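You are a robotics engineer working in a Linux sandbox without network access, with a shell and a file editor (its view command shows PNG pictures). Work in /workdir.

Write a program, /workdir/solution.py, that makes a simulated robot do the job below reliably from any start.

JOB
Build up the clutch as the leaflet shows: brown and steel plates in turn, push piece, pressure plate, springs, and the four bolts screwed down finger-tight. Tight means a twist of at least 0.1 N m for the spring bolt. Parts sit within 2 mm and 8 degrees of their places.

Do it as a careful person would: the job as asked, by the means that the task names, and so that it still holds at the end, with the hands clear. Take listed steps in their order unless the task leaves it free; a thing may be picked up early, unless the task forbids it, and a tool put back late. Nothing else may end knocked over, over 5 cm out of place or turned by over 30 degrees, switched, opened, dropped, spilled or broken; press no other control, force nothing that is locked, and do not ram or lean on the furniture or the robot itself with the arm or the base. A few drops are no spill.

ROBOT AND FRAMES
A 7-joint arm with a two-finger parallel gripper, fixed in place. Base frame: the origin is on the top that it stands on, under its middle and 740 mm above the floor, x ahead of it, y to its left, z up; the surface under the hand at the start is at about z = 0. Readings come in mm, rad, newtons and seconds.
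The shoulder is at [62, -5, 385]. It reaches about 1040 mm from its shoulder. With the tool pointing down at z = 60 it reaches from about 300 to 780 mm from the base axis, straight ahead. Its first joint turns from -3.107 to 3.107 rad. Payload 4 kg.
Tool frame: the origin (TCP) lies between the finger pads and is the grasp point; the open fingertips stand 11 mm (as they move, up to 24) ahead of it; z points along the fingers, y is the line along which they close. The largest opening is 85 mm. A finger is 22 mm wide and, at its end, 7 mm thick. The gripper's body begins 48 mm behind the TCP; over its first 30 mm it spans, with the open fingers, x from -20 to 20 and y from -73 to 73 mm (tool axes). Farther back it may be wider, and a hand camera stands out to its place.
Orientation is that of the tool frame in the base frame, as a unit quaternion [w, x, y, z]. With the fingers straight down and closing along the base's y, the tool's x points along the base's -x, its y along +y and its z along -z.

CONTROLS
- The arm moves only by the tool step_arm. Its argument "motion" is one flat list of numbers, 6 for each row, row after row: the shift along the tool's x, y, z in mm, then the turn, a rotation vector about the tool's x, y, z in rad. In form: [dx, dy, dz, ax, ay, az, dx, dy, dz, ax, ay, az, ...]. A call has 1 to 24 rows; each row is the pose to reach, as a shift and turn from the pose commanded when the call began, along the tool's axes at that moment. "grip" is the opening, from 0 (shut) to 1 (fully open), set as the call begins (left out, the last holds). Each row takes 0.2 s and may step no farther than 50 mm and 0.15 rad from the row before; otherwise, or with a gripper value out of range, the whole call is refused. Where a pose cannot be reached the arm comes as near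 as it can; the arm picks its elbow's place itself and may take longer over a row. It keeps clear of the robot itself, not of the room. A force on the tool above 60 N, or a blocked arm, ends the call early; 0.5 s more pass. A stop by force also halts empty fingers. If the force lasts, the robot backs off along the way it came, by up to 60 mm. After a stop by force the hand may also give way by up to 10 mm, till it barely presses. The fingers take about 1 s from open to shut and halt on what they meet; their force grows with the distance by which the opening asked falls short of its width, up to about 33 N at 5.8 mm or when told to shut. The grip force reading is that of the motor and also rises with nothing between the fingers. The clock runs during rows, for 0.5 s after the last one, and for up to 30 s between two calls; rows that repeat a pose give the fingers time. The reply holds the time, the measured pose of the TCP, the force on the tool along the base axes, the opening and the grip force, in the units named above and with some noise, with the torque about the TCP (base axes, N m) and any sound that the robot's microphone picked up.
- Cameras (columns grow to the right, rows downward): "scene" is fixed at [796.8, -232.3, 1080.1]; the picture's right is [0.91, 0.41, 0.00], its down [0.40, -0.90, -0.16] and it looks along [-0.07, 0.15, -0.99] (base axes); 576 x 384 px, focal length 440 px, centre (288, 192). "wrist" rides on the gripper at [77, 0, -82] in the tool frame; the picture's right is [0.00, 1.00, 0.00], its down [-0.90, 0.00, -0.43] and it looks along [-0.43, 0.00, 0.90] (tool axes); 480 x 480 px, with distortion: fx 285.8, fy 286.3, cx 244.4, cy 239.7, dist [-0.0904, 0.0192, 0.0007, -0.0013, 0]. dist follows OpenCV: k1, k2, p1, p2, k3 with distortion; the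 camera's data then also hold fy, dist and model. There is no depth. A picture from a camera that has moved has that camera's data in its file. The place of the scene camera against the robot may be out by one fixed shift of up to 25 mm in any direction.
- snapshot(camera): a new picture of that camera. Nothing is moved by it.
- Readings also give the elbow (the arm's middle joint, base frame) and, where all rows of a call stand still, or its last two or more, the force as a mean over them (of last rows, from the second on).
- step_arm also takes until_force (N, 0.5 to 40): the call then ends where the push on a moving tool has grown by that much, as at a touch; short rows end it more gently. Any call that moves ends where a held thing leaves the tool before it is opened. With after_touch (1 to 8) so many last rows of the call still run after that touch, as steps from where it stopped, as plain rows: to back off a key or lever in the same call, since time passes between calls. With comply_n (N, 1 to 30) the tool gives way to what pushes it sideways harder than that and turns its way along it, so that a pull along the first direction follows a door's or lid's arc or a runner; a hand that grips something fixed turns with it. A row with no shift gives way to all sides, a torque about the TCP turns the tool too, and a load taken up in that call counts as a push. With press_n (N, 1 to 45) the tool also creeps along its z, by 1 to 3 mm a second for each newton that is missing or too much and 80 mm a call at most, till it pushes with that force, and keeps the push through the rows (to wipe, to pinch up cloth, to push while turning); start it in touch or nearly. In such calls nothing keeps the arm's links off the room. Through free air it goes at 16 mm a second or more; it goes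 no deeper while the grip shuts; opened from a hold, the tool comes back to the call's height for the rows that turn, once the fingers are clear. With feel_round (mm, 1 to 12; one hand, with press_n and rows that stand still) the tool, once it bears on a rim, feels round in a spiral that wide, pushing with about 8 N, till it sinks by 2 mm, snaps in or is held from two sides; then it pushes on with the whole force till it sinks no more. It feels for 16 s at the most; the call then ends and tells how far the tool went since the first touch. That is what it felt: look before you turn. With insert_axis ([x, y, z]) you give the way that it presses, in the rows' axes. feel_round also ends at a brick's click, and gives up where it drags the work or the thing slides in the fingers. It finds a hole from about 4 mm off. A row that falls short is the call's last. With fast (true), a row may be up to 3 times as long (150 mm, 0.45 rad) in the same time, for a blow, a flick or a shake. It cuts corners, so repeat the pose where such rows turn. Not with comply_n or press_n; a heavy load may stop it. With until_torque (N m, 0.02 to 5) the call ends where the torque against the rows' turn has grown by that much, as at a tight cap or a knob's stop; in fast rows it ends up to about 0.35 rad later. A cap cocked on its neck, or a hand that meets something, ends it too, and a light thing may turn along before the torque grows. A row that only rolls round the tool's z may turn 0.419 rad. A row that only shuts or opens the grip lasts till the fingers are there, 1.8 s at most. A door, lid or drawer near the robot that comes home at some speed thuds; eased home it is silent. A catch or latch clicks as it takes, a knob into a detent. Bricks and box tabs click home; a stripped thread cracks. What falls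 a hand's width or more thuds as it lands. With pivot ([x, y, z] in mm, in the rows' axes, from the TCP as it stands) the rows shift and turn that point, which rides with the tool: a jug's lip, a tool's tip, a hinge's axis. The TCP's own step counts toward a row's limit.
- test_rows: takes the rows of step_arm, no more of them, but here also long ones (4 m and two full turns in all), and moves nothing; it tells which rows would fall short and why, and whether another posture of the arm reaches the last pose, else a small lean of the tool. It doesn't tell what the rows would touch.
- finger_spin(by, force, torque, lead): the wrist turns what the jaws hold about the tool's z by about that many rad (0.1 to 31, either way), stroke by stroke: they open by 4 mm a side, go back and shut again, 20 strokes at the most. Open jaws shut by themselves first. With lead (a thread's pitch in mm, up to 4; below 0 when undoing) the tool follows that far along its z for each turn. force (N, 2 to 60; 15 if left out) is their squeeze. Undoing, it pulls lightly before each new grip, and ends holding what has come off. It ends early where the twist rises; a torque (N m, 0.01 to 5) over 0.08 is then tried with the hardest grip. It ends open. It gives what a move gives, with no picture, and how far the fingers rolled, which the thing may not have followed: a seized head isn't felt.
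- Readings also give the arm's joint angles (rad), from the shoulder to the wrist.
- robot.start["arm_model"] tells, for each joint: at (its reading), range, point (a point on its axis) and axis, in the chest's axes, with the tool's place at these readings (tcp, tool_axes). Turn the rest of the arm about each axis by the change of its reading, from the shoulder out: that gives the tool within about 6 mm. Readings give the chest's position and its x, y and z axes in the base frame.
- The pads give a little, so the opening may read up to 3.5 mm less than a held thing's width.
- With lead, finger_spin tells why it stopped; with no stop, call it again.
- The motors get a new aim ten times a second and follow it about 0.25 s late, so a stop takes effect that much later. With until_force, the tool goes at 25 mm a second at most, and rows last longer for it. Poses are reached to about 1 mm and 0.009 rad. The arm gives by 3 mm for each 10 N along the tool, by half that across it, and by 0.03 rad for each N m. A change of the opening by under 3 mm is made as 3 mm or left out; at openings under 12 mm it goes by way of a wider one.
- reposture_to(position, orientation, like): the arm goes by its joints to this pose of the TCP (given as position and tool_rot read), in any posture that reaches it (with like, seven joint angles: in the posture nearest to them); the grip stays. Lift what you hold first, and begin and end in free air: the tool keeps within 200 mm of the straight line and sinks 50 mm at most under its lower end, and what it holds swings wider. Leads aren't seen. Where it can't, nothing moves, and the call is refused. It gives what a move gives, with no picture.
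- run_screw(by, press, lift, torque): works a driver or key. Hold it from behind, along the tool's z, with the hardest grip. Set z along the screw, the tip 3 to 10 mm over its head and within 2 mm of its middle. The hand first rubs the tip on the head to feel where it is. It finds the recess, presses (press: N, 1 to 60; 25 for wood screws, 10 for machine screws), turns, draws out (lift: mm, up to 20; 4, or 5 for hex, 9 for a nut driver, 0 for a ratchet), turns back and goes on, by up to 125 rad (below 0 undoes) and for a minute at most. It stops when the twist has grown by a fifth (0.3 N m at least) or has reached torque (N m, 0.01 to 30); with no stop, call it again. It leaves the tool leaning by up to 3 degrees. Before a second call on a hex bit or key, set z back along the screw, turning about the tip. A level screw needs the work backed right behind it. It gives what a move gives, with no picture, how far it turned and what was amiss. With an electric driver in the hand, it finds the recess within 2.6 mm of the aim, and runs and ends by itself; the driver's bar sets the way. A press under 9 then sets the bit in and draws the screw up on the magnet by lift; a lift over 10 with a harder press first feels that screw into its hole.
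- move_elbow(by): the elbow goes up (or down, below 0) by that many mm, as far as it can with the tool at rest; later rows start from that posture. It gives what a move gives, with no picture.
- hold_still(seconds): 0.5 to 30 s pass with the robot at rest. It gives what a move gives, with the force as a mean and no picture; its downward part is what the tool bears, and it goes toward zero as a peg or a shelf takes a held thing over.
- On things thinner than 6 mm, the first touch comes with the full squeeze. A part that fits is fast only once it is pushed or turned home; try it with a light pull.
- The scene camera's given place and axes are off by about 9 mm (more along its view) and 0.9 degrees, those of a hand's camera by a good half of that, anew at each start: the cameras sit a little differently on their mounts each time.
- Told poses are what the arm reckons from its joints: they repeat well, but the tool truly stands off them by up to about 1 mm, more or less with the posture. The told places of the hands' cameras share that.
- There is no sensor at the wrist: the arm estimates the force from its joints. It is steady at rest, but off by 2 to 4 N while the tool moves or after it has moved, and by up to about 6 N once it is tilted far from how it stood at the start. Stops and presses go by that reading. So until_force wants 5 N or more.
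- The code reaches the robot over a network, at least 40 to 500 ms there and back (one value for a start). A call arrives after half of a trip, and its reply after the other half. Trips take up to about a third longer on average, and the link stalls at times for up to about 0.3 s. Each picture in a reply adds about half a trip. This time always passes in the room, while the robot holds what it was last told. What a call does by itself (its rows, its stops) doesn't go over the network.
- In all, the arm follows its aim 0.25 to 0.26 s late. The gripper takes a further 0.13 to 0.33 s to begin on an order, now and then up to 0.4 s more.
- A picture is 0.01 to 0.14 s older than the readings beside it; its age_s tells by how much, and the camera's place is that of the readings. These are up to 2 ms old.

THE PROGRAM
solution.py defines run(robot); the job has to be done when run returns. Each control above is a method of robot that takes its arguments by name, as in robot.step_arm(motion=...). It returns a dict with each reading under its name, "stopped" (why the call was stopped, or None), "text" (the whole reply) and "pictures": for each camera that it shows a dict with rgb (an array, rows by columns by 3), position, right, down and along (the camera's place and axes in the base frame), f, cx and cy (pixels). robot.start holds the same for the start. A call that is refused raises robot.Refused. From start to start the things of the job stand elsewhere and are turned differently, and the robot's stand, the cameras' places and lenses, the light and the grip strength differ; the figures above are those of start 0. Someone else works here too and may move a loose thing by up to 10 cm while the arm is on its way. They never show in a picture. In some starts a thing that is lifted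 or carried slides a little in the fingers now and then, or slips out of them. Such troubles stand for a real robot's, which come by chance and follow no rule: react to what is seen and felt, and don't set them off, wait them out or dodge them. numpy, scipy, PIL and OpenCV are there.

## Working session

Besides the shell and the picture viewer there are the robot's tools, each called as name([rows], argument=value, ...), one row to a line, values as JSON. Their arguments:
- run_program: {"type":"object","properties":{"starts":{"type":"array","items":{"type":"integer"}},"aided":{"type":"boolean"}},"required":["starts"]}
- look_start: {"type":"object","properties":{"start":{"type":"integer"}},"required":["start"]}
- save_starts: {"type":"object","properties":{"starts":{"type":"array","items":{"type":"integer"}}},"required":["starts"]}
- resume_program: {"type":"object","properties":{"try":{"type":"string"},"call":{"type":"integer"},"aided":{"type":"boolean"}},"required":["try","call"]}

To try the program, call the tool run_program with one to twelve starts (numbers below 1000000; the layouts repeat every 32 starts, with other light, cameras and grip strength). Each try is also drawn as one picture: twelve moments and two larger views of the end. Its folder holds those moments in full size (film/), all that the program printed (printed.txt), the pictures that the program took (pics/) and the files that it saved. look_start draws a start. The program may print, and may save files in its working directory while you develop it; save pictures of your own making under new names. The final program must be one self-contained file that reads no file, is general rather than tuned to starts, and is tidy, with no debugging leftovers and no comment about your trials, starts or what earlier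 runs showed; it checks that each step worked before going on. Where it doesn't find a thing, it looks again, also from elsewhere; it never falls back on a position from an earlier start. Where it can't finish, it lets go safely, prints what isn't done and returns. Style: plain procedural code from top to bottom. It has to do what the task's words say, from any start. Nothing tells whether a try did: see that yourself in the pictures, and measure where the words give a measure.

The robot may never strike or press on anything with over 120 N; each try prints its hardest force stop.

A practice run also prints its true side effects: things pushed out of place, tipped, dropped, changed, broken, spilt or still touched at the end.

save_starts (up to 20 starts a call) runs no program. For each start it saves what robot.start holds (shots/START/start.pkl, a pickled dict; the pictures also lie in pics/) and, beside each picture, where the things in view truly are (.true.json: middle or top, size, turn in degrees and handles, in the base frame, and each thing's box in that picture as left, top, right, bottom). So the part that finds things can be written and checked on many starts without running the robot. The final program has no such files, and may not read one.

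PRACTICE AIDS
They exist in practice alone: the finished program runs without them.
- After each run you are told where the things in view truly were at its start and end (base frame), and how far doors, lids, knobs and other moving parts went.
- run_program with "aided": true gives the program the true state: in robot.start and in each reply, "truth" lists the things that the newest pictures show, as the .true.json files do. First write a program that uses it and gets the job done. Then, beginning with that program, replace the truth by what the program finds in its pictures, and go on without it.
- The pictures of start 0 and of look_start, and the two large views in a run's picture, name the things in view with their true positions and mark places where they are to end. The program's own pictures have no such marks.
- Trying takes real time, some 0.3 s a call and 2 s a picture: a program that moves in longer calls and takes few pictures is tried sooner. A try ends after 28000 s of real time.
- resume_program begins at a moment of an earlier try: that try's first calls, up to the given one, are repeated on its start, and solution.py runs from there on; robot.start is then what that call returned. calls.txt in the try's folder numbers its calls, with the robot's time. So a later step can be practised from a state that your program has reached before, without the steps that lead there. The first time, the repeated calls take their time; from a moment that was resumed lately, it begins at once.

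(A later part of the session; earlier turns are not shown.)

```bash
cd /workdir; cat src/2_vision.py
```

```text
# ---------------------------------------------------------------- pictures

def prepared(shot, width=None):
    """A camera's picture with its lens, its pose and its colours; width is the hand's opening."""
    axes = np.array([shot["right"], shot["down"], shot["along"]], float).T
    smooth = cv2.GaussianBlur(shot["rgb"].astype(np.float32), (0, 0), 0.8)
    red, green, blue = cv2.split(np.log(smooth + 6))
    picture = SimpleNamespace(
        told=pose_of(shot["position"], Rotation.from_matrix(axes).as_rotvec()),
        focal=np.array([shot["f"], shot.get("fy", shot["f"])]),
        centre=np.array([shot["cx"], shot["cy"]]) - 0.5,
        dist=np.array(shot.get("dist", np.zeros(5)), float),
        tones=np.sqrt(shot["rgb"].astype(np.float32) / 255),
        light=green, redness=red - green, blueness=blue - red,
        free=np.ones(green.shape, np.uint8), tool=S.tool, width=width, contrast={}, tints={}, ground={})
    picture.pose = picture.told
    if width is not None:
        remount(picture)
    return picture


def remount(picture):
    """Applies the wrist camera's calibration to a picture and masks the hand in it."""
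    picture.pose = picture.told @ S.mount
    picture.free[:] = 1
    for box in hand_boxes(picture.width)[:6]:
        corners = project(picture, placed(picture.tool, list(product(*box))))
        cv2.fillConvexPoly(picture.free, cv2.convexHull(corners.round().astype(np.int32)), 0)
    half, tip = picture.width / 2, tip_reach(picture.width)
    for side in (1, -1):
        linkage = [(x, side * y, z) for x in (-20, 20)
                   for y, z in ((half, tip - 38), (half + 31, tip - 38), (0, -48), (0, -80), (73, -80))]
        corners = project(picture, placed(picture.tool, linkage))
        cv2.fillConvexPoly(picture.free, cv2.convexHull(corners.round().astype(np.int32)), 0)
    picture.free = cv2.erode(picture.free, np.ones((7, 7), np.uint8), borderValue=0)


def take_picture(camera="wrist"):
    shot = S.robot.snapshot(camera=camera)["pictures"][camera]
    return prepared(shot, S.width if camera == "wrist" else None)


def project(picture, points, pose=None):
    """The pixels (column, row) at which these points show."""
    seen = local(picture.pose if pose is None else pose, points)
    flat = np.clip(seen[..., :2] / np.maximum(seen[..., 2:], 1), -2, 2)
    x, y = flat[..., 0], flat[..., 1]
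    k1, k2, p1, p2, k3 = picture.dist
    square = x * x + y * y
    gain = 1 + square * (k1 + square * (k2 + square * k3))
    bent = np.stack([x * gain + 2 * p1 * x * y + p2 * (square + 2 * x * x),
                     y * gain + p1 * (square + 2 * y * y) + 2 * p2 * x * y], -1)
    return bent * picture.focal + picture.centre


def sample(layer, pixels):
    return map_coordinates(layer, [pixels[..., 1], pixels[..., 0]], order=1, mode="nearest")


def in_view(picture, pixels):
    rows, columns = picture.free.shape
    column, row = np.rint(np.moveaxis(pixels, -1, 0)).astype(int)
    inside = (column > 1) & (column < columns - 2) & (row > 1) & (row < rows - 2)
    return inside & (picture.free[row.clip(0, rows - 1), column.clip(0, columns - 1)] > 0)


def level_grid(middle, half, cell):
    """A level square of points around a middle."""
    steps = np.arange(-round(half / cell), round(half / cell) + 1) * cell
    x, y = np.meshgrid(steps, steps)
    return np.stack([x, y, 0 * x], -1) + middle


def band_mean(values, known, inner, outer, cell):
    """The mean of a map's known values over a round band about each cell, and the known share."""
    size = int(outer / cell) + 1
    radius = np.hypot(*np.mgrid[-size:size + 1, -size:size + 1]) * cell
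    kernel = np.clip((outer - radius) / cell + 0.5, 0, 1) - np.clip((inner - radius) / cell + 0.5, 0, 1) * (inner > 0)
    kernel = (kernel / kernel.sum()).astype(np.float32)
    total, share = (cv2.filter2D(layer.astype(np.float32), -1, kernel, borderType=cv2.BORDER_CONSTANT)
                    for layer in (values * known, known))
    return total / np.maximum(share, 0.05), share


def peaks(score, least, apart):
    """The cells of a map's peaks, the highest first."""
    score, found = score.astype(np.float32), []
    while score.max() > least and len(found) < 12:
        row, column = np.unravel_index(score.argmax(), score.shape)
        found.append((row, column))
        cv2.circle(score, (int(column), int(row)), int(apart), float(least) - 1, -1)
    return found


# ---------------------------------------------------------------- fitting outlines to pictures

def circle(radius, height, count, middle=(0, 0, 0)):
    """An outline: rows of a point and the outline's direction there, in a part's frame."""
    angles = (np.arange(count) + 0.5) * 2 * np.pi / count
    return np.c_[radius * outward(angles) + height * UP + middle, outward(angles + np.pi / 2)]


def trace(picture, pose, outline):
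    """Where an outline shows in a picture, and the directions across it there."""
    pixels = project(picture, placed(pose, outline[:, :3]))
    along = project(picture, placed(pose, outline[:, :3] + 0.1 * outline[:, 3:])) - pixels
    along /= np.maximum(np.linalg.norm(along, axis=-1, keepdims=True), 1e-9)
    return pixels, along[..., ::-1] * (1, -1)


def nearest_edges(picture, pixels, across, reach):
    """How far from each pixel, across the outline, the clearest edge lies, and how clear it is."""
    steps = np.arange(-reach - 2, reach + 2.01, 0.25)
    lines = pixels[:, None] + steps[:, None] * across[:, None]
    along = across[:, None, ::-1] * (1, -1)
    profile = np.array([sum(sample(picture.tones[..., channel], lines + side * along) for side in (-1, 0, 1))
                        for channel in range(3)]) / 3
    slopes = 4 * gaussian_filter1d(profile, 2.5, axis=2, order=1)
    strength = np.sqrt(slopes.mean(0) ** 2 + 9 * slopes.var(0))
    peak = np.zeros(strength.shape, bool)
    peak[:, 8:-8] = (strength[:, 8:-8] >= strength[:, 7:-9]) & (strength[:, 8:-8] > strength[:, 9:-7])
    best = (peak * np.sqrt(strength) * np.exp(-0.5 * (steps / reach) ** 2)).argmax(1).clip(1)
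    index = np.arange(len(best))
    before, top, after = (strength[index, best + k] for k in (-1, 0, 1))
    shift = steps[best] + 0.125 * np.clip((before - after) / np.minimum(before - 2 * top + after, -1e-9), -1, 1)
    return shift, peak[index, best] * top / (top + 0.012)


def fit(pictures, outline_for, pose, spread, reaches, axes=np.eye(3)):
    """Fits a part's pose to the edges in pictures. Returns the pose and the share that agrees.

    outline_for gives the outline seen from a place in the part's frame. spread tells how far
    each of the pose's shifts and turns along the axes may plausibly be off; zero holds it fixed.
    """
    spread, change, agreeing = np.array(spread, float), np.zeros(6), 0.0

    def changed(by):
        shift, turn = (by * spread).reshape(2, 3) @ axes.T
        return moved_to(pose_of(turn=turn) @ pose, pose[:3, 3] + shift)

    for reach in reaches:
        matches = []
        for picture in pictures:
            outline = outline_for(local(changed(change), picture.pose[:3, 3]))
            pixels, across = trace(picture, changed(change), outline)
            seen = in_view(picture, pixels)
            if seen.sum() > 5:
                shift, weight = nearest_edges(picture, pixels[seen], across[seen], reach)
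                edges = pixels[seen] + shift[:, None] * across[seen]
                matches.append((picture, outline[seen, :3], edges, across[seen], weight))
        if not matches:
            return pose, 0.0

        def misses(by):
            trial = changed(by)
            return np.concatenate([((project(picture, placed(trial, points)) - edges) * across).sum(1)
                                   for picture, points, edges, across, _ in matches])

        weights = np.concatenate([match[4] for match in matches])
        slopes = np.array([(misses(change + 0.01 * axis) - misses(change)) / 0.01 for axis in np.eye(6)]).T
        for _ in range(6):
            miss = misses(change)
            trust = weights / (1 + (miss / (0.3 * reach)) ** 2) ** 2
            change = change - np.linalg.solve(slopes.T * trust @ slopes + np.eye(6), slopes.T @ (trust * miss) + change)
        agreeing = float(np.mean((abs(misses(change)) < 0.8) & (weights > 0.4)))
    return changed(change), agreeing


def edge_scores(picture, points, directions, blur):
    """For many trial outlines at once: how clearly the picture has edges along each of them."""
    if blur not in picture.contrast:
        smooth = cv2.GaussianBlur(picture.tones, (0, 0), blur)
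        grey = smooth.mean(2, keepdims=True)
        layers = np.concatenate([grey, 1.7 * (smooth - grey)], 2)
        slope = np.gradient(layers, axis=1) + 1j * np.gradient(layers, axis=0)
        power = (abs(slope) ** 2).sum(2)
        picture.contrast[blur] = (slope ** 2).sum(2) / (power + (0.012 / blur) ** 2)
    pixels = project(picture, points)
    along = (project(picture, points + 0.1 * directions) - pixels) @ (1, 1j)
    field = picture.contrast[blur]
    value = sample(field.real, pixels) + 1j * sample(field.imag, pixels)
    agreement = -(value * np.conj(along) ** 2).real / np.maximum(abs(along) ** 2, 1e-12)
    seen = in_view(picture, pixels)
    return (np.maximum(agreement, 0) ** 2 * seen).sum(-1) / np.maximum(seen.sum(-1), 0.3 * seen.shape[-1])


def shift_scores(pictures, outline_for, pose, shifts, blur):
    """For each of these shifts of a part, how well its outline lies on edges."""
    scores = 0
    for picture in pictures:
        outline = outline_for(local(pose, picture.pose[:3, 3]))
        scores = scores + edge_scores(picture, placed(pose, outline[:, :3]) + shifts[:, None],
                                      outline[:, 3:] @ pose[:3, :3].T, blur) / len(pictures)
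    return scores


# ---------------------------------------------------------------- the basket and the calibration

def find_board(picture):
    """The board's rough pose from the scene camera: the basket's green foot, and the brown plates."""
    grid = level_grid((500, 0, 20), 700, 2.5)
    pixels = project(picture, grid)
    seen = in_view(picture, pixels)
    redness, blueness = sample(picture.redness, pixels), sample(picture.blueness, pixels)
    redness, blueness = redness - np.median(redness[seen]), blueness - np.median(blueness[seen])
    green = np.clip(np.minimum(-redness - 0.1, 0.06 - redness - blueness) / 0.08, 0, 1)
    inside, outside = (band_mean(blueness, seen, *band, 2.5)[0] for band in ((0, 62), (85, 105)))
    foot, share = band_mean(green, seen, 66, 78, 2.5)
    score = (foot - band_mean(green, seen, 82, 95, 2.5)[0] + 0.5 * np.clip(inside - outside, -1, 0.4)) * (share > 0.95)
    basket = grid[np.unravel_index(score.argmax(), score.shape)]
    brown = band_mean(redness, seen, 43, 52, 2.5)[0] - np.maximum(
        band_mean(redness, seen, 25, 36, 2.5)[0], band_mean(redness, seen, 60, 70, 2.5)[0])
    brown[(np.linalg.norm(grid - basket, axis=2) > 420) | (share < 0.7)] = 0
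    plates = [grid[cell] for cell in peaks(brown, max(0.05, 0.5 * brown.max()), 40)]
    if score.max() < 0.24 or not plates:
        return None
    x, y, _ = np.mean(plates, axis=0) - basket
    return pose_of(basket * (1, 1, 0), (np.arctan2(y, x) - np.arctan2(-70, -255)) * UP)


def post_outline(blur, eye):
    """The bright rims of the post tops, widened by an angle of blur; a fitted bolt shows its washer instead."""
    bolts, glare = sum(part.kind == "bolt" for part in S.fitted), blur * np.linalg.norm(eye)
    return np.vstack([circle(10.3 + glare, 3.2, 24, post) for post in POSTS[:bolts]]
                     + [circle(radius, 0, 24, post) for post in POSTS[bolts:] for radius in (4 - glare, 6 + glare)])


def fit_posts(pictures, guess, spread, reaches):
    fits = [fit(pictures, partial(post_outline, blur), guess, spread, reaches) for blur in (0, 0.0015, 0.003, 0.0045)]
    return max(fits, key=lambda result: result[1])


def find_posts(picture, guess, within):
    """Searches a picture for the four post tops around a guess. Returns their pose, or None."""
    best = (0.0, None)
    for height in (-8, -4, 0, 4, 8):
        grid = level_grid(guess[:3, 3] + height * UP, within + 40, 0.5)
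        pixels = project(picture, grid)
        light, seen = sample(picture.light, pixels), in_view(picture, pixels)
        bore, wall, around = (band_mean(light, seen, *band, 0.5)[0] for band in ((0, 3), (4.3, 5.7), (6.8, 8)))
        response = np.clip(np.minimum(wall - bore, 2 * (wall - around)), 0, 1) * seen
        size = len(grid) - 120
        for angle in heading_of(guess) + np.arange(-45, 45, 1.5) * DEG:
            corners = np.rint(placed(spin(angle), POSTS) / 0.5).astype(int) + 60
            total = sum(response[y:y + size, x:x + size] for x, y, _ in corners)
            row, column = np.unravel_index(total.argmax(), total.shape)
            if total.max() > best[0]:
                best = (total.max(), pose_of(grid[row + 60, column + 60], angle * UP))
    if best[1] is None:
        return None
    pose, agreeing = fit_posts([picture], best[1], (3, 3, 6, 0, 0, 0.05), (2.5, 1.5, 1.5))
    return pose if agreeing > 0.5 else None


def adjust_mount(views, posts, height_spread):
    """Finds the camera's mount and the posts' pose that agree best with all views of the posts."""
    pixels = [project(picture, placed(seen, POSTS)) for picture, seen in views]

    def misses(x):
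        mount = pose_of(x[:3], x[3:6] / 200)
        points = placed(moved_to(spin(x[9] / 25) @ posts, posts[:3, 3] + x[6:9]), POSTS)
        slips = x[10:].reshape(-1, 3)
        seen = [(project(picture, points + slip, picture.told @ mount) - target).ravel() / 0.15
                for (picture, _), target, slip in zip(views, pixels, slips)]
        return np.concatenate(seen + [x[:3] / 5, x[3:6] / 2, [x[8] / height_spread], slips.ravel() / 0.25])

    x = least_squares(misses, np.zeros(10 + 3 * len(views)), loss="soft_l1", f_scale=2).x
    S.mount = pose_of(x[:3], x[3:6] / 200)
    return moved_to(spin(x[9] / 25) @ posts, posts[:3, 3] + x[6:9])
```

```bash
cd /workdir; cat src/3_parts.py
```

```text
# ---------------------------------------------------------------- how the parts look

def line(start, end, count):
    way = np.subtract(end, start, dtype=float)
    return np.c_[start + np.outer((np.arange(count) + 0.5) / count, way), np.tile(way / np.linalg.norm(way), (count, 1))]


def repeated(outline, times):
    """An outline copied so many times round the z axis."""
    turns = [spin(2 * np.pi * k / times) for k in range(times)]
    return np.vstack([placed(turn, outline.reshape(-1, 3)).reshape(-1, 6) for turn in turns])


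def arc(radius, start, end, count):
    angles = np.linspace(start, end, count) * DEG
    return np.c_[radius * outward(angles), outward(angles + np.pi / 2)]


@cache
def ring_outline(kind):
    """A ring's edges, each running with the plate on its left. A tab or a gap lies along x."""
    if kind == "friction plate":
        return repeated(np.vstack([
            arc(53.7, 11, 34, 6), arc(41.3, 0, 37.5, 6) * (1, 1, 1, -1, -1, -1), line((61.5, -4.5, 0), (61.5, 4.5, 0), 3),
            line((54.5, -6, 0), (60.5, -6, 0), 3), line((60.5, 6, 0), (54.5, 6, 0), 3)]), 8)
    tooth = np.vstack([line((37.5, 3, 0), (37.5, -3, 0), 2), line((40, 4.25, 0), (38, 4.25, 0), 2),
                       line((38, -4.25, 0), (40, -4.25, 0), 2)])
    return repeated(np.vstack([arc(53.5, 0, 25, 6), arc(41, -4, 4, 2) * (1, 1, 1, -1, -1, -1),
                               placed(spin(15 * DEG), tooth.reshape(-1, 3)).reshape(-1, 6)]), 12)


def buried(kind, points):
    """Which of these points, in a part's frame, lie inside it."""
    radius, inside = np.hypot(points[..., 0], points[..., 1]), False
    for outer, low, high in LOOKS[kind]:
        across = radius
        if kind == "bolt" and outer == HEX_CORNER:
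            across = abs(points @ outward(np.array([30, 90, 150]) * DEG).T).max(-1) / np.cos(30 * DEG)
        inside = inside | (across < outer - 0.05) & (points[..., 2] > low + 0.05) & (points[..., 2] < high - 0.05)
    return inside


def outline_of(kind, eye):
    """The edges of a part that can be seen from a place in its frame."""
    if kind in RINGS:
        edges = ring_outline(kind).copy()
        wall_hidden = np.cross(edges[:, 3:], eye - edges[:, :3])[:, 2] > 0
        edges[:, 2] = np.sign(eye[2]) * SHAPES[kind][0][2] * wall_hidden
        return edges
    edges = []
    for radius, low, high in LOOKS[kind]:
        if kind == "bolt" and radius == HEX_CORNER:
            corner, neighbour = radius * outward([0, 60 * DEG])
            edges.append(repeated(np.vstack([line(corner + z * UP, neighbour + z * UP, 4) for z in (low, high)]
                                            + [line(corner + low * UP, corner + high * UP, 4)]), 6))
            continue
        edges += [circle(radius, z, int(min(4 * radius, 72))) for z in (low, high)[high - low < 1:]]
        graze = np.arccos(min(radius / np.hypot(*eye[:2]), 1))
        for side in radius * outward(np.arctan2(eye[1], eye[0]) + np.array([graze, -graze])):
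            edges.append(line(side + low * UP, side + high * UP, int((high - low) / 2) + 1))
    if kind == "spring":
        edges += [circle(7.3, z, 32) for z in LOOKS[kind][0][1:]]
    if kind == "pressure plate":
        edges += [circle(6.8, 7.5, 32, post) for post in POSTS] + [circle(radius, 24.5, 28) for radius in (7.1, 11.2)]
    edges = np.vstack(edges)
    sights = eye - edges[:, :3]
    sights /= np.linalg.norm(sights, axis=1, keepdims=True)
    steps = np.r_[0.3, 0.7, np.arange(1.2, 30, 1.0)][:, None, None]
    return edges[~buried(kind, edges[:, :3] + steps * sights).any(0)]


def tint(picture, kind):
    """How much each pixel has the colour of this kind of part, judged against the board's wood."""
    if kind in picture.tints:
        return picture.tints[kind]
    red, blue = picture.redness - S.wood[0], picture.blueness - S.wood[1]
    if kind == "friction plate":
        margin = np.minimum((red - 0.06) / 0.08, (blue + 0.62) / 0.15)
    elif kind == "push piece":
        margin = (-blue - 0.42) / 0.25
    elif kind == "spring":
        margin = (blue - 0.55) / 0.3
    else:
        margin = np.minimum(np.minimum((blue - 0.1) / 0.14, (0.7 - blue) / 0.15), (red + 0.3) / 0.08)
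    picture.tints[kind] = np.clip(margin, 0, 1).astype(np.float32)
    return picture.tints[kind]


def measure_wood(pictures):
    points = placed(S.board, [(side * x, y, BOARD_TOP) for side in (-1, 1) for x in range(120, 400, 10) for y in (-72, 76)])
    colours = []
    for picture in pictures:
        pixels = project(picture, points)
        pixels = pixels[in_view(picture, pixels)]
        colours.append(np.c_[sample(picture.redness, pixels), sample(picture.blueness, pixels)])
    S.wood = np.median(np.vstack(colours), axis=0)


# ---------------------------------------------------------------- a part's exact pose

def colour_share(pictures, kind, pose, shifts):
    """For each of these shifts of a part, how much of its body shows its colour."""
    body = np.vstack([circle(max(radius - 6, 0.6 * radius), (low + high) / 2, 6 + int(radius / 3))[:, :3]
                      for radius, low, high in SHAPES[kind]])
    total, count = 0, 0
    for picture in pictures:
        pixels = project(picture, placed(pose, body) + shifts[:, None])
        seen = in_view(picture, pixels)
        total, count = total + (sample(tint(picture, kind), pixels) * seen).sum(1), count + seen.sum(1)
    return total / np.maximum(count, 0.3 * len(body))


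def refit(pictures, kind, pose, spread, reaches=(3, 2, 1.5), axes=np.eye(3)):
    """Fits a part from a close guess. Returns its pose and how well the pictures bear it out."""
    pose, agreeing = fit(pictures, partial(outline_of, kind), pose, spread, reaches, axes)
    return pose, agreeing * min(1.0, colour_share(pictures, kind, pose, np.zeros((1, 3)))[0] / 0.6)


def best_yaw(pictures, kind, pose):
    """The part turned about its own axis so that its tabs, teeth, holes or flats lie on edges."""
    if kind not in PERIODS:
        return pose
    turns = [pose @ spin(angle) for angle in np.arange(-0.5, 0.5, 1 / 15) * PERIODS[kind]]
    return max(turns, key=lambda turn: shift_scores(pictures, partial(outline_of, kind), turn, np.zeros((1, 3)), 1.2))


def likeliest(pictures, kind, trials, count):
    """Of trial poses, each with its trial shifts, the few that match colour and edges best."""
    ranked, blur = [], 3.0 if kind in PLATES else 1.8
    for pose, shifts in trials:
        colour = colour_share(pictures, kind, pose, shifts)
        likely = np.argsort(-colour)[:max(150, len(shifts) // 8)]
        scores = 0.5 * colour[likely] + shift_scores(pictures, partial(outline_of, kind), pose, shifts[likely], blur)
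        ranked.append((scores.max(), moved_to(pose, pose[:3, 3] + shifts[likely[scores.argmax()]])))
    return [pose for _, pose in sorted(ranked, key=lambda trial: -trial[0])[:count]]


def resting(kind, lean, heading):
    """A part's pose on a floor at height zero, its z leaning towards the heading."""
    turn = spin(heading) @ pose_of(turn=(0, lean, 0)) @ spin(30 * DEG)
    return raised(turn, -placed(turn, surface_points(kind))[:, 2].min())


def resolve(pictures, kind, guess, within, floors, leans, relief):
    """Searches pictures around a guess for a part that leans by one of these angles on one of these floors."""
    shifts = level_grid(guess[:3, 3] * (1, 1, 0), within, 3.0 if kind in PLATES else 2.0).reshape(-1, 3)
    layers = [shifts + floor * UP for floor in floors]
    trials = []
    for lean in leans:
        if lean % 180 == 0:
            trials += [(resting(kind, lean * DEG, 0), layer) for layer in layers]
        else:
            step = 15 if lean in RESTING_LEANS.get(kind, ()) else 30
            trials += [(resting(kind, lean * DEG, heading * DEG), np.vstack(layers)) for heading in range(0, 360, step)]
    results = []
    for pose in [best_yaw(pictures, kind, guess), *likeliest(pictures, kind, trials, 6)]:
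        pose = refit(pictures, kind, pose, (4, 4, 4, 0.1, 0.1, 0), (7, 4, 2.5) if kind in PLATES else (4, 2.5))[0]
        pose, quality = refit(pictures, kind, best_yaw(pictures, kind, pose), (2, 2, 2, 0.1, 0.1, 0.1))
        sunk = kind == "bolt" and pose[2, 3] < relief[cells_of(level_grid(pose[:3, 3], 3, 3))].min() - 2.5
        results.append((pose, 0.0 if sunk else quality))
    return max(results, key=lambda result: result[1] - 0.015 * lean_of(result[0]))


def leaning(pose, lean):
    """The pose with its z brought to this angle from the vertical."""
    axis = np.cross(pose[:3, 2], UP)
    turn = axis / max(np.linalg.norm(axis), 1e-9) * (lean_of(pose) - lean)
    return moved_to(pose_of(turn=turn) @ pose, pose[:3, 3])


def floors_near(kind, place, relief):
    """The commonest heights on which a part may rest near a place."""
    under = relief[cells_of(level_grid(place, 60 if kind in PLATES else 22, 2))]
    heights, counts = np.unique(2 * np.rint(under / 2), return_counts=True)
    return list(heights[np.argsort(-counts)[:4]])


def pose_in(pictures, kind, guess, within, relief, floors=()):
    """The pose of a part that lies near a guess, on the relief or on these floors, and its quality."""
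    floors, leans = [*floors_near(kind, guess[:3, 3], relief), *floors], RESTING_LEANS.get(kind, (0,))
    pose, quality = resolve(pictures, kind, guess, within, floors, leans, relief)
    if quality < 0.55:
        floors = np.arange(min(floors), max(floors) + 6, 7)
        odd_leans = (10, 20, 32, 45, 60) if kind in PLATES else (20, 40, 78, 140)
        propped = resolve(pictures, kind, guess, within, floors, odd_leans, relief)
        if propped[1] > quality + 0.05:
            pose, quality = propped
    if kind == "spring" and pose[2, 2] < 0:
        pose = pose @ pose_of(turn=(np.pi, 0, 0))
    for lean in np.array(leans) * DEG:
        if quality and abs(lean_of(pose) - lean) < 7 * DEG:
            at_rest = refit(pictures, kind, best_yaw(pictures, kind, leaning(pose, lean)), (2, 2, 2, 0, 0, 0.1))
            if at_rest[1] > quality - 0.04:
                return at_rest
    return pose, quality


# ---------------------------------------------------------------- spotting parts from high up

def work_grid():
    return np.meshgrid(np.arange(*WORK_AREA[:2], CELL), np.arange(*WORK_AREA[2:], CELL))


def ground_view(picture, height):
    """The pixels that show the work area at this height, and how far to trust each of them."""
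    if height not in picture.ground:
        x, y = work_grid()
        eye = local(S.board, picture.pose[:3, 3])
        pixels = project(picture, placed(S.board, np.dstack([x, y, 0 * x + height])))
        slope_x, slope_y = (eye[0] - x) / (eye[2] - height), (eye[1] - y) / (eye[2] - height)
        weight = np.exp(-3 * (slope_x ** 2 + slope_y ** 2))
        for top, radius in ((40, 76), (RIM_TOP, 62)):
            weight *= np.hypot(x + slope_x * (top - height), y + slope_y * (top - height)) > radius
        weight *= (height == 0) | (y - slope_y * height > S.table_edge)
        picture.ground[height] = pixels.astype(np.float32), weight.astype(np.float32)
    return picture.ground[height]


def colour_map(pictures, kind, height):
    """How much of a part's colour shows over the work area at this height, and what of it is seen."""
    total, weights = 0, 0
    for picture in pictures:
        pixels, weight = ground_view(picture, height)
        weight = weight * cv2.remap(picture.free, pixels, None, cv2.INTER_NEAREST)
        total = total + weight * cv2.remap(tint(picture, kind), pixels, None, cv2.INTER_LINEAR)
        weights = weights + weight
    return total / np.maximum(weights, 1e-3), weights > 0.03


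def likeness(kind, colour, known):
    """How much the colour map about each cell looks like this kind of part."""
    def mean(values, inner, outer):
        value, share = band_mean(values, known, inner, outer, CELL)
        return value * np.minimum(share / 0.7, 1)

    if kind in RINGS:
        return mean(colour, 43, 52) - 0.5 * mean(colour, 20, 34) - 0.5 * mean(colour, 64, 72)
    if kind == "pressure plate":
        return np.minimum(mean(colour, 43, 52), mean(colour, 10, 38)) - mean(colour, 60, 70)
    return mean(colour, 0, 9) - 0.7 * mean(colour, 16, 20)


def measure_table(pictures):
    """Finds how far bare table reaches: to its front edge, and back to the leaflet's foot."""
    x, y = work_grid()
    (grey, known), (blue, _) = (colour_map(pictures, kind, 0) for kind in ("bolt", "spring"))
    covered = ((grey + blue > 0.3) | ~known).astype(np.uint8)
    covered = cv2.morphologyEx(covered, cv2.MORPH_CLOSE, np.ones((3, 3), np.uint8))
    covered = cv2.morphologyEx(covered, cv2.MORPH_OPEN, np.ones((3, 17), np.uint8)) > 0
    foot = minimum_filter1d(np.where(covered & (y > 95), y, y.max()).min(0), 25) - 5
    S.leaflet_foot = np.interp(np.arange(-600, 600), x[0], foot)
    S.table_edge = np.median(np.where(covered & (y < -240), y, y.min()).max(0)) + 3
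    S.bare = bare_relief()


def hide(pictures, points, margin):
    """Masks what shows at these points, and so many pixels around them."""
    for picture in pictures:
        pixels = project(picture, points)
        shade = np.zeros_like(picture.free)
        shade[tuple(np.rint(pixels[in_view(picture, pixels)][:, ::-1]).astype(int).T)] = 1
        picture.free[cv2.dilate(shade, np.ones((2 * margin + 1,) * 2, np.uint8)) > 0] = 0


def spots_of(pictures, kind):
    """Rough places of whatever looks like this kind of part outside the basket, the likeliest first."""
    x, y = work_grid()
    heights, scores = (4, 14, 24, 34), []
    for height in heights:
        colour, known = colour_map(pictures, kind, height)
        score = likeness(kind, colour, known & (np.hypot(x, y) > 78))
        scores.append(score * (y < S.leaflet_foot[x.astype(int) + 600] - 12))
    level = np.argmax(scores, axis=0)
    cells = peaks(np.max(scores, axis=0), *((0.3, 22) if kind in PLATES else (0.2, 9)))
    return [placed(S.board, (x[cell], y[cell], heights[level[cell]])) for cell in cells]


def nearest_views(pictures, kind, place):
    """The three pictures that show a part's place from nearest above."""
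    around = place + (47 if kind in PLATES else 20) * outward(np.arange(0, 6, 0.5))
    showing = [picture for picture in pictures if in_view(picture, project(picture, around)).mean() > 0.4]
    return sorted(showing, key=lambda picture: np.linalg.norm((picture.pose[:3, 3] - place)[:2]))[:3]


def new_part(kind, pose, quality=0.0):
    return SimpleNamespace(kind=kind, pose=pose, quality=quality, measured=quality > 0.5,
                           tries=0, misgrips=0, tight=False)


def parts_in(pictures):
    """Lists the loose parts outside the basket that pictures from high up show."""
    S.parts = []
    for kind in COUNTS:
        missing = COUNTS[kind] - sum(part.kind == kind for part in S.fitted)
        relief, found = relief_without(), []
        for place in spots_of(pictures, kind)[:missing + 2 * (missing > 0)]:
            views = nearest_views(pictures, kind, place)
            if not views:
                continue
            pose, quality = pose_in(views, kind, pose_of(place), 9, relief)
            if all(distance(pose, other.pose) > 8 for other in found):
                found.append(new_part(kind, pose, quality))
        found.sort(key=lambda part: -part.quality)
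        S.parts += found[:missing]
        S.spares[kind] = found[missing:]
        for part in found[:missing]:
            if part.measured and kind != "spring":
                hide(pictures, placed(part.pose, surface_points(kind)), 4)
```

```bash
cd /workdir; cat src/4_look.py src/5_plan.py
```

```text
# ---------------------------------------------------------------- looking

def bearing_of(point):
    """The direction from the shoulder to a point, seen from above."""
    return float(np.arctan2(point[1] - S.shoulder[1], point[0] - S.shoulder[0]))


def eye_on(target, tool, away, back, aside=0.0):
    """The tool shifted so that its camera sees the target at this distance and these angles."""
    sight = np.array([-np.tan(back), np.tan(aside), 1.0])
    return moved_to(tool, target - tool[:3, :3] @ (EYE + away * sight / np.linalg.norm(sight)))


def look_at(target, away, angles=((10, 0),), turn=0.0):
    """Pictures of a place, one for each pair of viewing angles; turn asks for another side."""
    relief, hand = widened(relief_without(), 6), hand_points(85)
    walls, options = widened(S.bare, 12), []
    for heading, tilt in product(np.arange(-120, 121, 30) * DEG, np.array([-30, -15, 0, 12, 24, 36, 48]) * DEG):
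        tools = [eye_on(target, hand_down(bearing_of(target) + heading, tilt), away, back * DEG, aside * DEG)
                 for back, aside in angles]
        joints = [joints_for(tool) for tool in tools]
        if any(j is None for j in joints) or min(arm_clearance(j, hand, relief) for j in joints) < 15:
            continue
        sights = np.array([np.linspace(target, placed(tool, EYE), 30)[4:] for tool in tools])
        hidden = (sights[..., 2] < walls[cells_of(sights)]).any(1).sum()
        cost = max(map(awkwardness, joints)) + 2 * abs(tilt - 6 * DEG) + abs(heading - turn) * (2 if turn else 0.2)
        options.append((cost + 2 * hidden, tools))
    if not options:
        return look_at(target, away + 35, angles, turn) if away < 330 else []
    tools = min(options, key=lambda option: option[0])[1]
    if distance(tools[-1], S.tool) < distance(tools[0], S.tool):
        tools.reverse()
    if not travel(tools[0], 85):
        return []
    return [take_picture() for tool in tools if tool is tools[0] or not move(tool)]


def set_board(posts):
    S.board = S.basket = raised(posts, -POST_TOP)
    S.bare = bare_relief()


def posts_pose():
    return raised(S.basket, POST_TOP)


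def locate_basket():
    """Finds the basket with the scene camera and then its posts with the wrist camera."""
    for swing in (0.0, 0.5, -0.5, 0.0):
        if swing:
            goal = moved_to(hand_down(swing), S.shoulder + 450 * outward(swing) + 50 * UP)
            move(moved_to(S.aim, (*S.aim[:2, 3], goal[2, 3])))
            reposture(goal, joints_for(goal))
        S.board = S.basket = find_board(take_picture("scene"))
        if S.board is None:
            continue
        S.bare = widened(bare_relief(), 50)
        for picture in look_at(posts_pose()[:3, 3], 205, turn=swing):
            posts = find_posts(picture, posts_pose(), 70)
            if posts is not None:
                set_board(posts)
                return
    raise RuntimeError("the basket was not found")


def calibrate():
    """Views the posts with the hand turned all round, and feels their height with a fingertip."""
    middle, views = posts_pose()[:3, 3], []
    for heading, height, aside in ((0, 170, 0), (-130, 170, 0), (-130, 65, 0), (-45, 65, 0), (45, 65, 0),
                                   (130, 65, 0), (130, 170, 0), (0, 100, 75), (0, 100, -75)):
        tool = hand_down(bearing_of(middle) + heading * DEG)
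        tool = moved_to(tool, middle + height * UP) @ pose_of((-abs(aside), aside, 0))
        if joints_for(tool) is not None and travel(tool):
            picture = take_picture()
            seen = find_posts(picture, posts_pose(), 16)
            if seen is not None:
                views.append((picture, seen))
    if len(views) < 5:
        raise RuntimeError("the posts were not seen well enough to calibrate the camera")
    posts = adjust_mount(views, moved_to(posts_pose(), (*middle[:2], POST_TOP)), 3.0)
    set_board(posts)
    set_grip(0)
    touch = moved_to(hand_down(bearing_of(middle)), placed(posts, POSTS[0]) + tip_reach(0) * UP)
    travel(raised(touch, 30))
    move(raised(touch, 10))
    if not feel_to(raised(touch, -10), 1.5):
        raise RuntimeError("the posts are not where they were seen")
    posts[2, 3] = S.tool[2, 3] - tip_reach(0)
    move(raised(touch, 40))
    for _ in range(3):
        for picture, seen in views:
            remount(picture)
            seen[:] = fit_posts([picture], posts, (2, 2, 8, 0, 0, 0.03), (3, 1.5, 1.5))[0]
        posts = adjust_mount(views, posts, 0.05)
    set_board(posts)


def follow_basket(pictures):
    """Measures the basket anew, for it slides easily. What is fitted in it goes along."""
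    spread = (3, 3, 0.7, 0, 0, 0.05)
    posts, agreeing = fit_posts(pictures, posts_pose(), spread, (5, 3, 1.5, 1.5))
    for picture in pictures:
        if agreeing < 0.55 and (found := find_posts(picture, posts_pose(), 100)) is not None:
            posts, agreeing = fit_posts(pictures, moved_to(found, (*found[:2, 3], posts[2, 3])), spread, (4, 2, 1.5))
    if agreeing < 0.55:
        return
    basket, S.basket_in_doubt = moved_to(posts, (*posts[:2, 3], S.basket[2, 3])), False
    shift = basket @ np.linalg.inv(S.basket)
    if distance(basket, S.basket) > 1.2 or abs(heading_of(shift)) > DEG:
        S.basket = basket
        S.bare = bare_relief()
        for part in S.fitted:
            part.pose = shift @ part.pose


def survey(turn=0.0):
    """Looks over the whole board from high up and lists the loose parts anew."""
    pictures = []
    for x, y in product((0, -165, -330, 165, 330), (-190, -20)):
        patch = placed(S.board, level_grid((x, y, 20), 85, 17).reshape(-1, 3))
        covered = np.zeros(len(patch), bool)
        for picture in pictures:
            sight = picture.pose[:3, 3] - patch
            covered |= in_view(picture, project(picture, patch)) & (np.hypot(*sight[:, :2].T) < 0.8 * sight[:, 2])
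        if covered.mean() < 0.95:
            pictures += look_at(placed(S.board, (x, y, 20)), 310, turn=turn)
    if S.wood is None:
        measure_wood(pictures)
        measure_table(pictures)
    parts_in(pictures)


def in_basket(part):
    return np.linalg.norm((part.pose - S.basket)[:2, 3]) < 60


def examine(part, seat, within=9.0, turn=0.0):
    """Measures a part from close by. Tells whether it is about where it was thought to be."""
    place = part.pose[:3, 3]
    if part.kind in PLATES:
        pictures = look_at(place, 215, ((10, -13), (10, 13)), turn)
    else:
        pictures = look_at(place, 165, ((0, -22), (30, 0), (0, 22)), turn)
    if not pictures:
        return False
    if in_basket(part):
        follow_basket(pictures)
    for other in S.fitted:
        if other.kind == part.kind not in PLATES and other is not part:
            hide(pictures, placed(other.pose, surface_points(other.kind)), 2)
    near_seat = np.linalg.norm((place - seat[:3, 3])[:2]) < 30
    floors = [pose[2, 3] - resting(part.kind, 0, 0)[2, 3] for pose in (seat, part.pose) if near_seat]
    pose, part.quality = pose_in(pictures, part.kind, part.pose, within, relief_without(part), floors)
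    part.measured = part.quality > 0.45
    if part.measured:
        part.pose = pose
    return part.measured


def begin(robot):
    S.robot, S.aim, S.mount, S.leaflet_foot = robot, None, np.eye(4), 95.0
    S.parts, S.spares, S.fitted, S.table_edge, S.wood = [], {}, [], WORK_AREA[2], None
    S.failed_grips, S.basket_in_doubt = [], False
    measure_arm(robot.start)
    note(robot.start)


# ---------------------------------------------------------------- choosing how to take and put a part

def pad_on(point, heading, tilt, across, depth, width):
    """The tool with this point between its pads, so far off their middle and so far from their tips."""
    return moved_to(hand_down(heading, tilt), point) @ pose_of((-across, 0, depth - tip_reach(width)))


def ring_grips(kind):
    """Pinches across a ring's band, centred on the line along which the pads touch it.

    Yields a cost, the tool's poses in the part's frame, the width, and how far the fingertips may
    press into the floor. A brown plate swivels where a pad's end crosses it at a flat angle.
    """
    angle, radius, width = RING_HOLDS[kind]
    for tilt, below, side in product(np.array([0.01, 10, 20, 30, 42, 50]) * DEG, (10, 8, 6.5, 5, 3.7, 2.5), (1, -1)):
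        across = min(0, below / (2 * np.sin(tilt)) - 11)
        depth = (below - (across + 11) * np.sin(tilt)) / np.cos(tilt)
        contact = min((below - 1) / np.sin(tilt), 22) / np.cos(tilt)
        swivel = 0.042 / tilt ** 3 * (kind == "friction plate" and below < 22 * np.sin(tilt) + 2.4)
        sink = 2.6 * (below < 3)
        grip = spin(angle) @ pad_on((radius, 0, 0), side * np.pi / 2, tilt, across, depth, width)
        cost = 1.5 * tilt + 0.15 * abs(below - 6.5 - 7 * tilt) + swivel + sink + max(0, 8 - contact)
        yield cost, [turn @ grip for turn in turns_of(kind, grip)], width, sink


def fouls(kind, grip, width):
    """Whether the fingers would meet a wider portion of the part before they shut to this width."""
    x, y, z = local(grip, surface_points(kind)).T
    return ((abs(x) < 12) & (abs(y) > width / 2 + 1.2) & (z < tip_reach(width) + 1)).any()


def solid_grips(part):
    """Grips across a part's axis: on its top end or, where it has toppled, on its rim or stem."""
    down, lean, grips = -part.pose[2, :3], lean_of(part.pose), []
    turns = [spin(np.arctan2(down[1], down[0]) + angle * DEG) for angle in range(0, 360, 15 if abs(down[2]) > 0.9 else 180)]
    for across, depth in product((-7, -3.5, 0, 3.5, 7), (2.5, 4.2, 6.5)):
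        level, width, wanted = HOLDS[part.kind]
        for tilt in np.array([0.01, 10, 20, 30, 40, 50, 62]) * DEG:
            contact = min(depth / np.cos(tilt), (11 + across) / np.sin(tilt))
            cost = 2.5 * tilt + 0.4 * abs(wanted - contact) + 0.06 * abs(across + 11 * np.sin(tilt))
            grips.append((cost, pad_on(level * UP, 0, tilt, across, depth, width), width))
        for (level, width, cost), slant in product(SIDE_HOLDS.get(part.kind, ()), np.arange(-24, 61, 12) * DEG):
            if lean > 45 * DEG:
                cost += abs(slant - 0.4) + 0.08 * abs(across) + 5 / depth
                grips.append((cost, pad_on(level * UP, 0, lean - slant, across, depth, width), width))
    return [(cost, [turn @ grip for turn in turns], width, 0) for cost, grip, width in grips if not fouls(part.kind, grip, width)]


def way_out(tool):
    """The direction along the pads that is nearest to straight up."""
    way = UP - tool[2, 1] * tool[:3, 1]
    return way / np.linalg.norm(way)


def backed_off(tool, by):
    return moved_to(tool, tool[:3, 3] + by * way_out(tool))


def viewpoint(tool):
    """Where the hand waits before a grip, with the part in sight of its camera."""
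    return backed_off(tool @ pose_of((0, 0, -32)), 14)


def approach_to(tool, width, reliefs):
    """The roomiest way for the open fingers to stand at a pose: its cost and its opening."""
    for slack, margin, cost in APPROACHES:
        if clearance(tool, hand_points(width + slack), reliefs[margin]) > 0.7:
            return cost, width + slack
    return np.inf, width


def failures_of(tool):
    """How often a grip much like this one has come to nothing."""
    return sum(distance(tool, other) < 25 and np.linalg.norm((tool - other)[:3, :3]) < 0.5 for other in S.failed_grips)


def picks_of(part, reliefs, steepest):
    """Ways to grip a part where it lies, the plainest first, with the hand at most so far off its axis."""
    grips = ring_grips(part.kind) if part.kind in RINGS else solid_grips(part)
    for plainness, poses, width, sink in sorted(grips, key=lambda grip: grip[0]):
        for flip in (0, np.pi) if np.pi - lean_of(poses[0]) <= steepest else ():
            options = []
            for grip in poses @ spin(flip):
                tool = part.pose @ grip
                joints = joints_for(tool) if abs(tool[2, 1]) < 0.8 else None
                if joints is not None:
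                    cost = plainness + awkwardness(joints) + 2 * abs(tool[2, 1]) + 2.5 * failures_of(tool)
                    options.append((cost, grip, raised(tool, sink)))
            best = SimpleNamespace(cost=np.inf)
            for cost, grip, tool in sorted(options, key=lambda option: option[0]):
                if cost < best.cost and clearance(tool, hand_points(width), reliefs[0]) > 0.7:
                    crowding, opening = approach_to(tool, width, reliefs)
                    waiting = viewpoint(tool)
                    if (cost + crowding < best.cost and joints_for(waiting) is not None
                            and clearance(waiting, hand_points(opening), reliefs[5]) > 2):
                        best = SimpleNamespace(plainness=plainness, cost=cost + crowding, grip=grip,
                                               width=width, opening=opening, sink=sink)
            if best.cost < np.inf:
                yield best


def with_part(kind, grip, width):
    """Points of the hand and of the part in it, in the tool frame, and the room that they need."""
    points, room = hand_points(width)
    held = local(grip, surface_points(kind)[::5])
    return np.vstack([points, held]), np.r_[room, np.zeros(len(held))]


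def turns_of(kind, grip):
    """The turns of a held part about its axis that leave it looking the same, squared to the hand."""
    if kind in PLATES:
        return [spin(angle) for angle in np.arange(0, 6.2, PERIODS[kind])]
    return [spin(angle + np.arctan2(grip[0, 1], grip[1, 1])) for angle in np.arange(0, 6.2, 15 * DEG)]


def followable(poses):
    """Whether the arm can pass through these poses without a leap of its joints."""
    joints = [joints_for(pose) for pose in poses]
    return all(j is not None for j in joints) and abs(np.diff(joints, axis=0)).max() < 0.5


def best_put(kind, grip, width, start, goals, reliefs, leeway=0):
    """The best way to bring a held part to one of these goals (pose, cost, free fall), or None."""
    puts, turns = [], turns_of(kind, grip)
    hand = [np.concatenate(both) for both in zip(hand_points(width), hand_points(width + 4))]
    for goal, cost, fall in goals:
        for turn in turns if lean_of(goal) < 0.01 else turns[::12]:
            tool = goal @ turn @ grip
            joints = joints_for(tool) if tool[2, 2] < -0.3 else None
            rise = np.inf if joints is None else max(0, 0.8 - clearance(tool, hand, reliefs[0 if leeway else 1]))
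            if rise <= fall + leeway:
                swing = np.linalg.norm(turn_of(start.T @ tool))
                crowding = 0.6 * (clearance(raised(tool, rise), hand, reliefs[3]) < 0.7)
                effort = awkwardness(joints) + 0.08 * rise + 0.25 * swing + crowding + 1.5 * (1 + tool[2, 2])
                puts.append(SimpleNamespace(cost=cost + effort, goal=goal, pose=raised(goal @ turn, rise)))
    body = with_part(kind, grip, width)
    for put in sorted(puts, key=lambda put: put.cost)[:6]:
        put.route = route(start, put.pose @ grip, body, reliefs[14], 24 if kind in RINGS else 12)
        if followable([start, *put.route, put.pose @ grip]):
            return put
    return None


def best_plan(part, goals, reliefs, steepest, patience):
    """The best grip and put that bring a part to one of these goals, or None."""
    best = None
    for pick in picks_of(part, reliefs, steepest) if goals else ():
        put = best_put(part.kind, pick.grip, pick.width, backed_off(part.pose @ pick.grip, 20), goals, reliefs)
        if put is not None and (best is None or pick.cost + put.cost < best.total):
            best = SimpleNamespace(**vars(pick), total=pick.cost + put.cost, goals=goals, put=put)
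        if best is not None:
            patience -= 1
            if patience <= 0 or pick.plainness + goals[0][1] > best.total:
                break
    return best


def direct_plan(part, seat, reliefs, patience):
    """A plan that takes a part straight to its seat; a bolt goes as far as the start of its thread."""
    if part.kind == "bolt":
        goal = (raised(seat, THREAD), 0.0, 0.0)
    else:
        goal = (raised(seat, 2), 0.0, HIGHEST_RELEASE[part.kind] + S.board[2, 3] - seat[2, 3] - 2)
    return best_plan(part, [goal], reliefs, 70 * DEG, patience)


def free_spots(relief):
    """A few places on the board with room all round, within easy reach."""
    x, y = work_grid()
    grid = placed(S.board, np.dstack([x, y, 0 * x + BOARD_TOP]))
    room = CELL * cv2.distanceTransform((abs(relief[cells_of(grid)] - grid[..., 2]) < 1).astype(np.uint8), cv2.DIST_L2, 5)
    reach = np.linalg.norm((grid - S.shoulder)[..., :2], axis=2)
    return [grid[cell] for cell in peaks((np.minimum(room, 45) - abs(reach - 500) / 25) * (room > 25), 5, 45)[:3]]


def rests_for(part, seat, reliefs):
    """Goals in the clear on the board, first those from which the part can be fitted in one go."""
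    if part.kind in PLATES:
        spots = [placed(S.board, (x, y, RAIL_TOP)) for x in (-330, -180, 180, 330) for y in (-148, 8)]
        poses = [moved_to(S.board, spot - SHAPES[part.kind][0][1] * UP) for spot in spots
                 if reliefs[0][cells_of(level_grid(spot, 64, 2))].max() < spot[2] + 1]
    else:
        leans = [lean * DEG for lean in RESTING_LEANS[part.kind] if lean < 180]
        poses = [pose_of(spot) @ resting(part.kind, lean, bearing_of(spot) + heading * DEG) @ spin(-30 * DEG)
                 for spot in free_spots(reliefs[0]) for lean in leans
                 for heading in (range(90, 271, 30) if lean else (0,))]
    goals = []
    for pose in poses:
        onward = direct_plan(new_part(part.kind, pose), seat, reliefs, 1)
        goals.append((pose, 0.5 * onward.total + lean_of(pose) if onward else 12.0, 0.0))
    return sorted(goals, key=lambda goal: goal[1])


def reliefs_without(part):
    """The relief widened by several margins; the widest is to carry things by."""
    relief = relief_without(part)
    return {margin: widened(relief, margin) for margin in (0, 1, 3, 5, 14)}


def plan_for(part, seat):
    """How to grip a part so as to bring it to its seat, or else to a better rest. None if it can't be."""
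    reliefs = reliefs_without(part)
    return direct_plan(part, seat, reliefs, 40) or best_plan(part, rests_for(part, seat, reliefs), reliefs, np.pi, 40)


def shifts_to_clear(part, relief):
    """Level shifts that slide a part away from its neighbours, the best first."""
    points, ranked = placed(part.pose, surface_points(part.kind)[::3]), []
    for shift in np.vstack([length * outward(np.arange(16) * np.pi / 8) for length in (20, 40)]):
        swept, end = points + np.linspace(0.2, 1, 5)[:, None, None] * shift, part.pose[:3, 3] + shift
        rubbing = max(1, (relief[cells_of(swept)] - swept[..., 2]).max())
        crowding = (relief[cells_of(level_grid(end, 32, 2))] > end[2] - 2).mean()
        overhang = max(0, BOARD_FRONT + 15 - local(S.board, end)[1])
        ranked.append((rubbing + 20 * crowding + 0.2 * overhang, shift))
    return [shift for _, shift in sorted(ranked, key=lambda option: option[0])]


def drag_for(part):
    """Where the shut fingertips can press on a hemmed-in part, and the shift that frees it; or None."""
    relief, points = relief_without(part), placed(part.pose, surface_points(part.kind))
    tops, walls = points[points[:, 2] > points[:, 2].max() - 1], widened(relief, 1)
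    presses = []
    for top, heading, tilt, aside in product(tops[::len(tops) // 5 + 1], np.arange(12) * 30 * DEG, (0, 0.3, 0.6), (0, -4, 4)):
        tool = pad_on(top, heading, tilt, -9 if tilt else -4, 0, 0) @ pose_of((0, aside, 0))
        if (joints := joints_for(tool)) is not None:
            presses.append((awkwardness(joints) + 4 * tilt + 0.3 * abs(aside) + distance(pose_of(top), part.pose) / 10, tool))
    presses.sort(key=lambda press: press[0])
    for shift, (_, tool) in product(shifts_to_clear(part, relief)[:8], presses):
        way = [moved_to(tool, tool[:3, 3] + share * shift) for share in (0, 0.3, 0.6, 1)]
        if all(clearance(pose, hand_points(0), walls) > 2.5 for pose in way) and followable(way):
            return tool, shift
    return None
```

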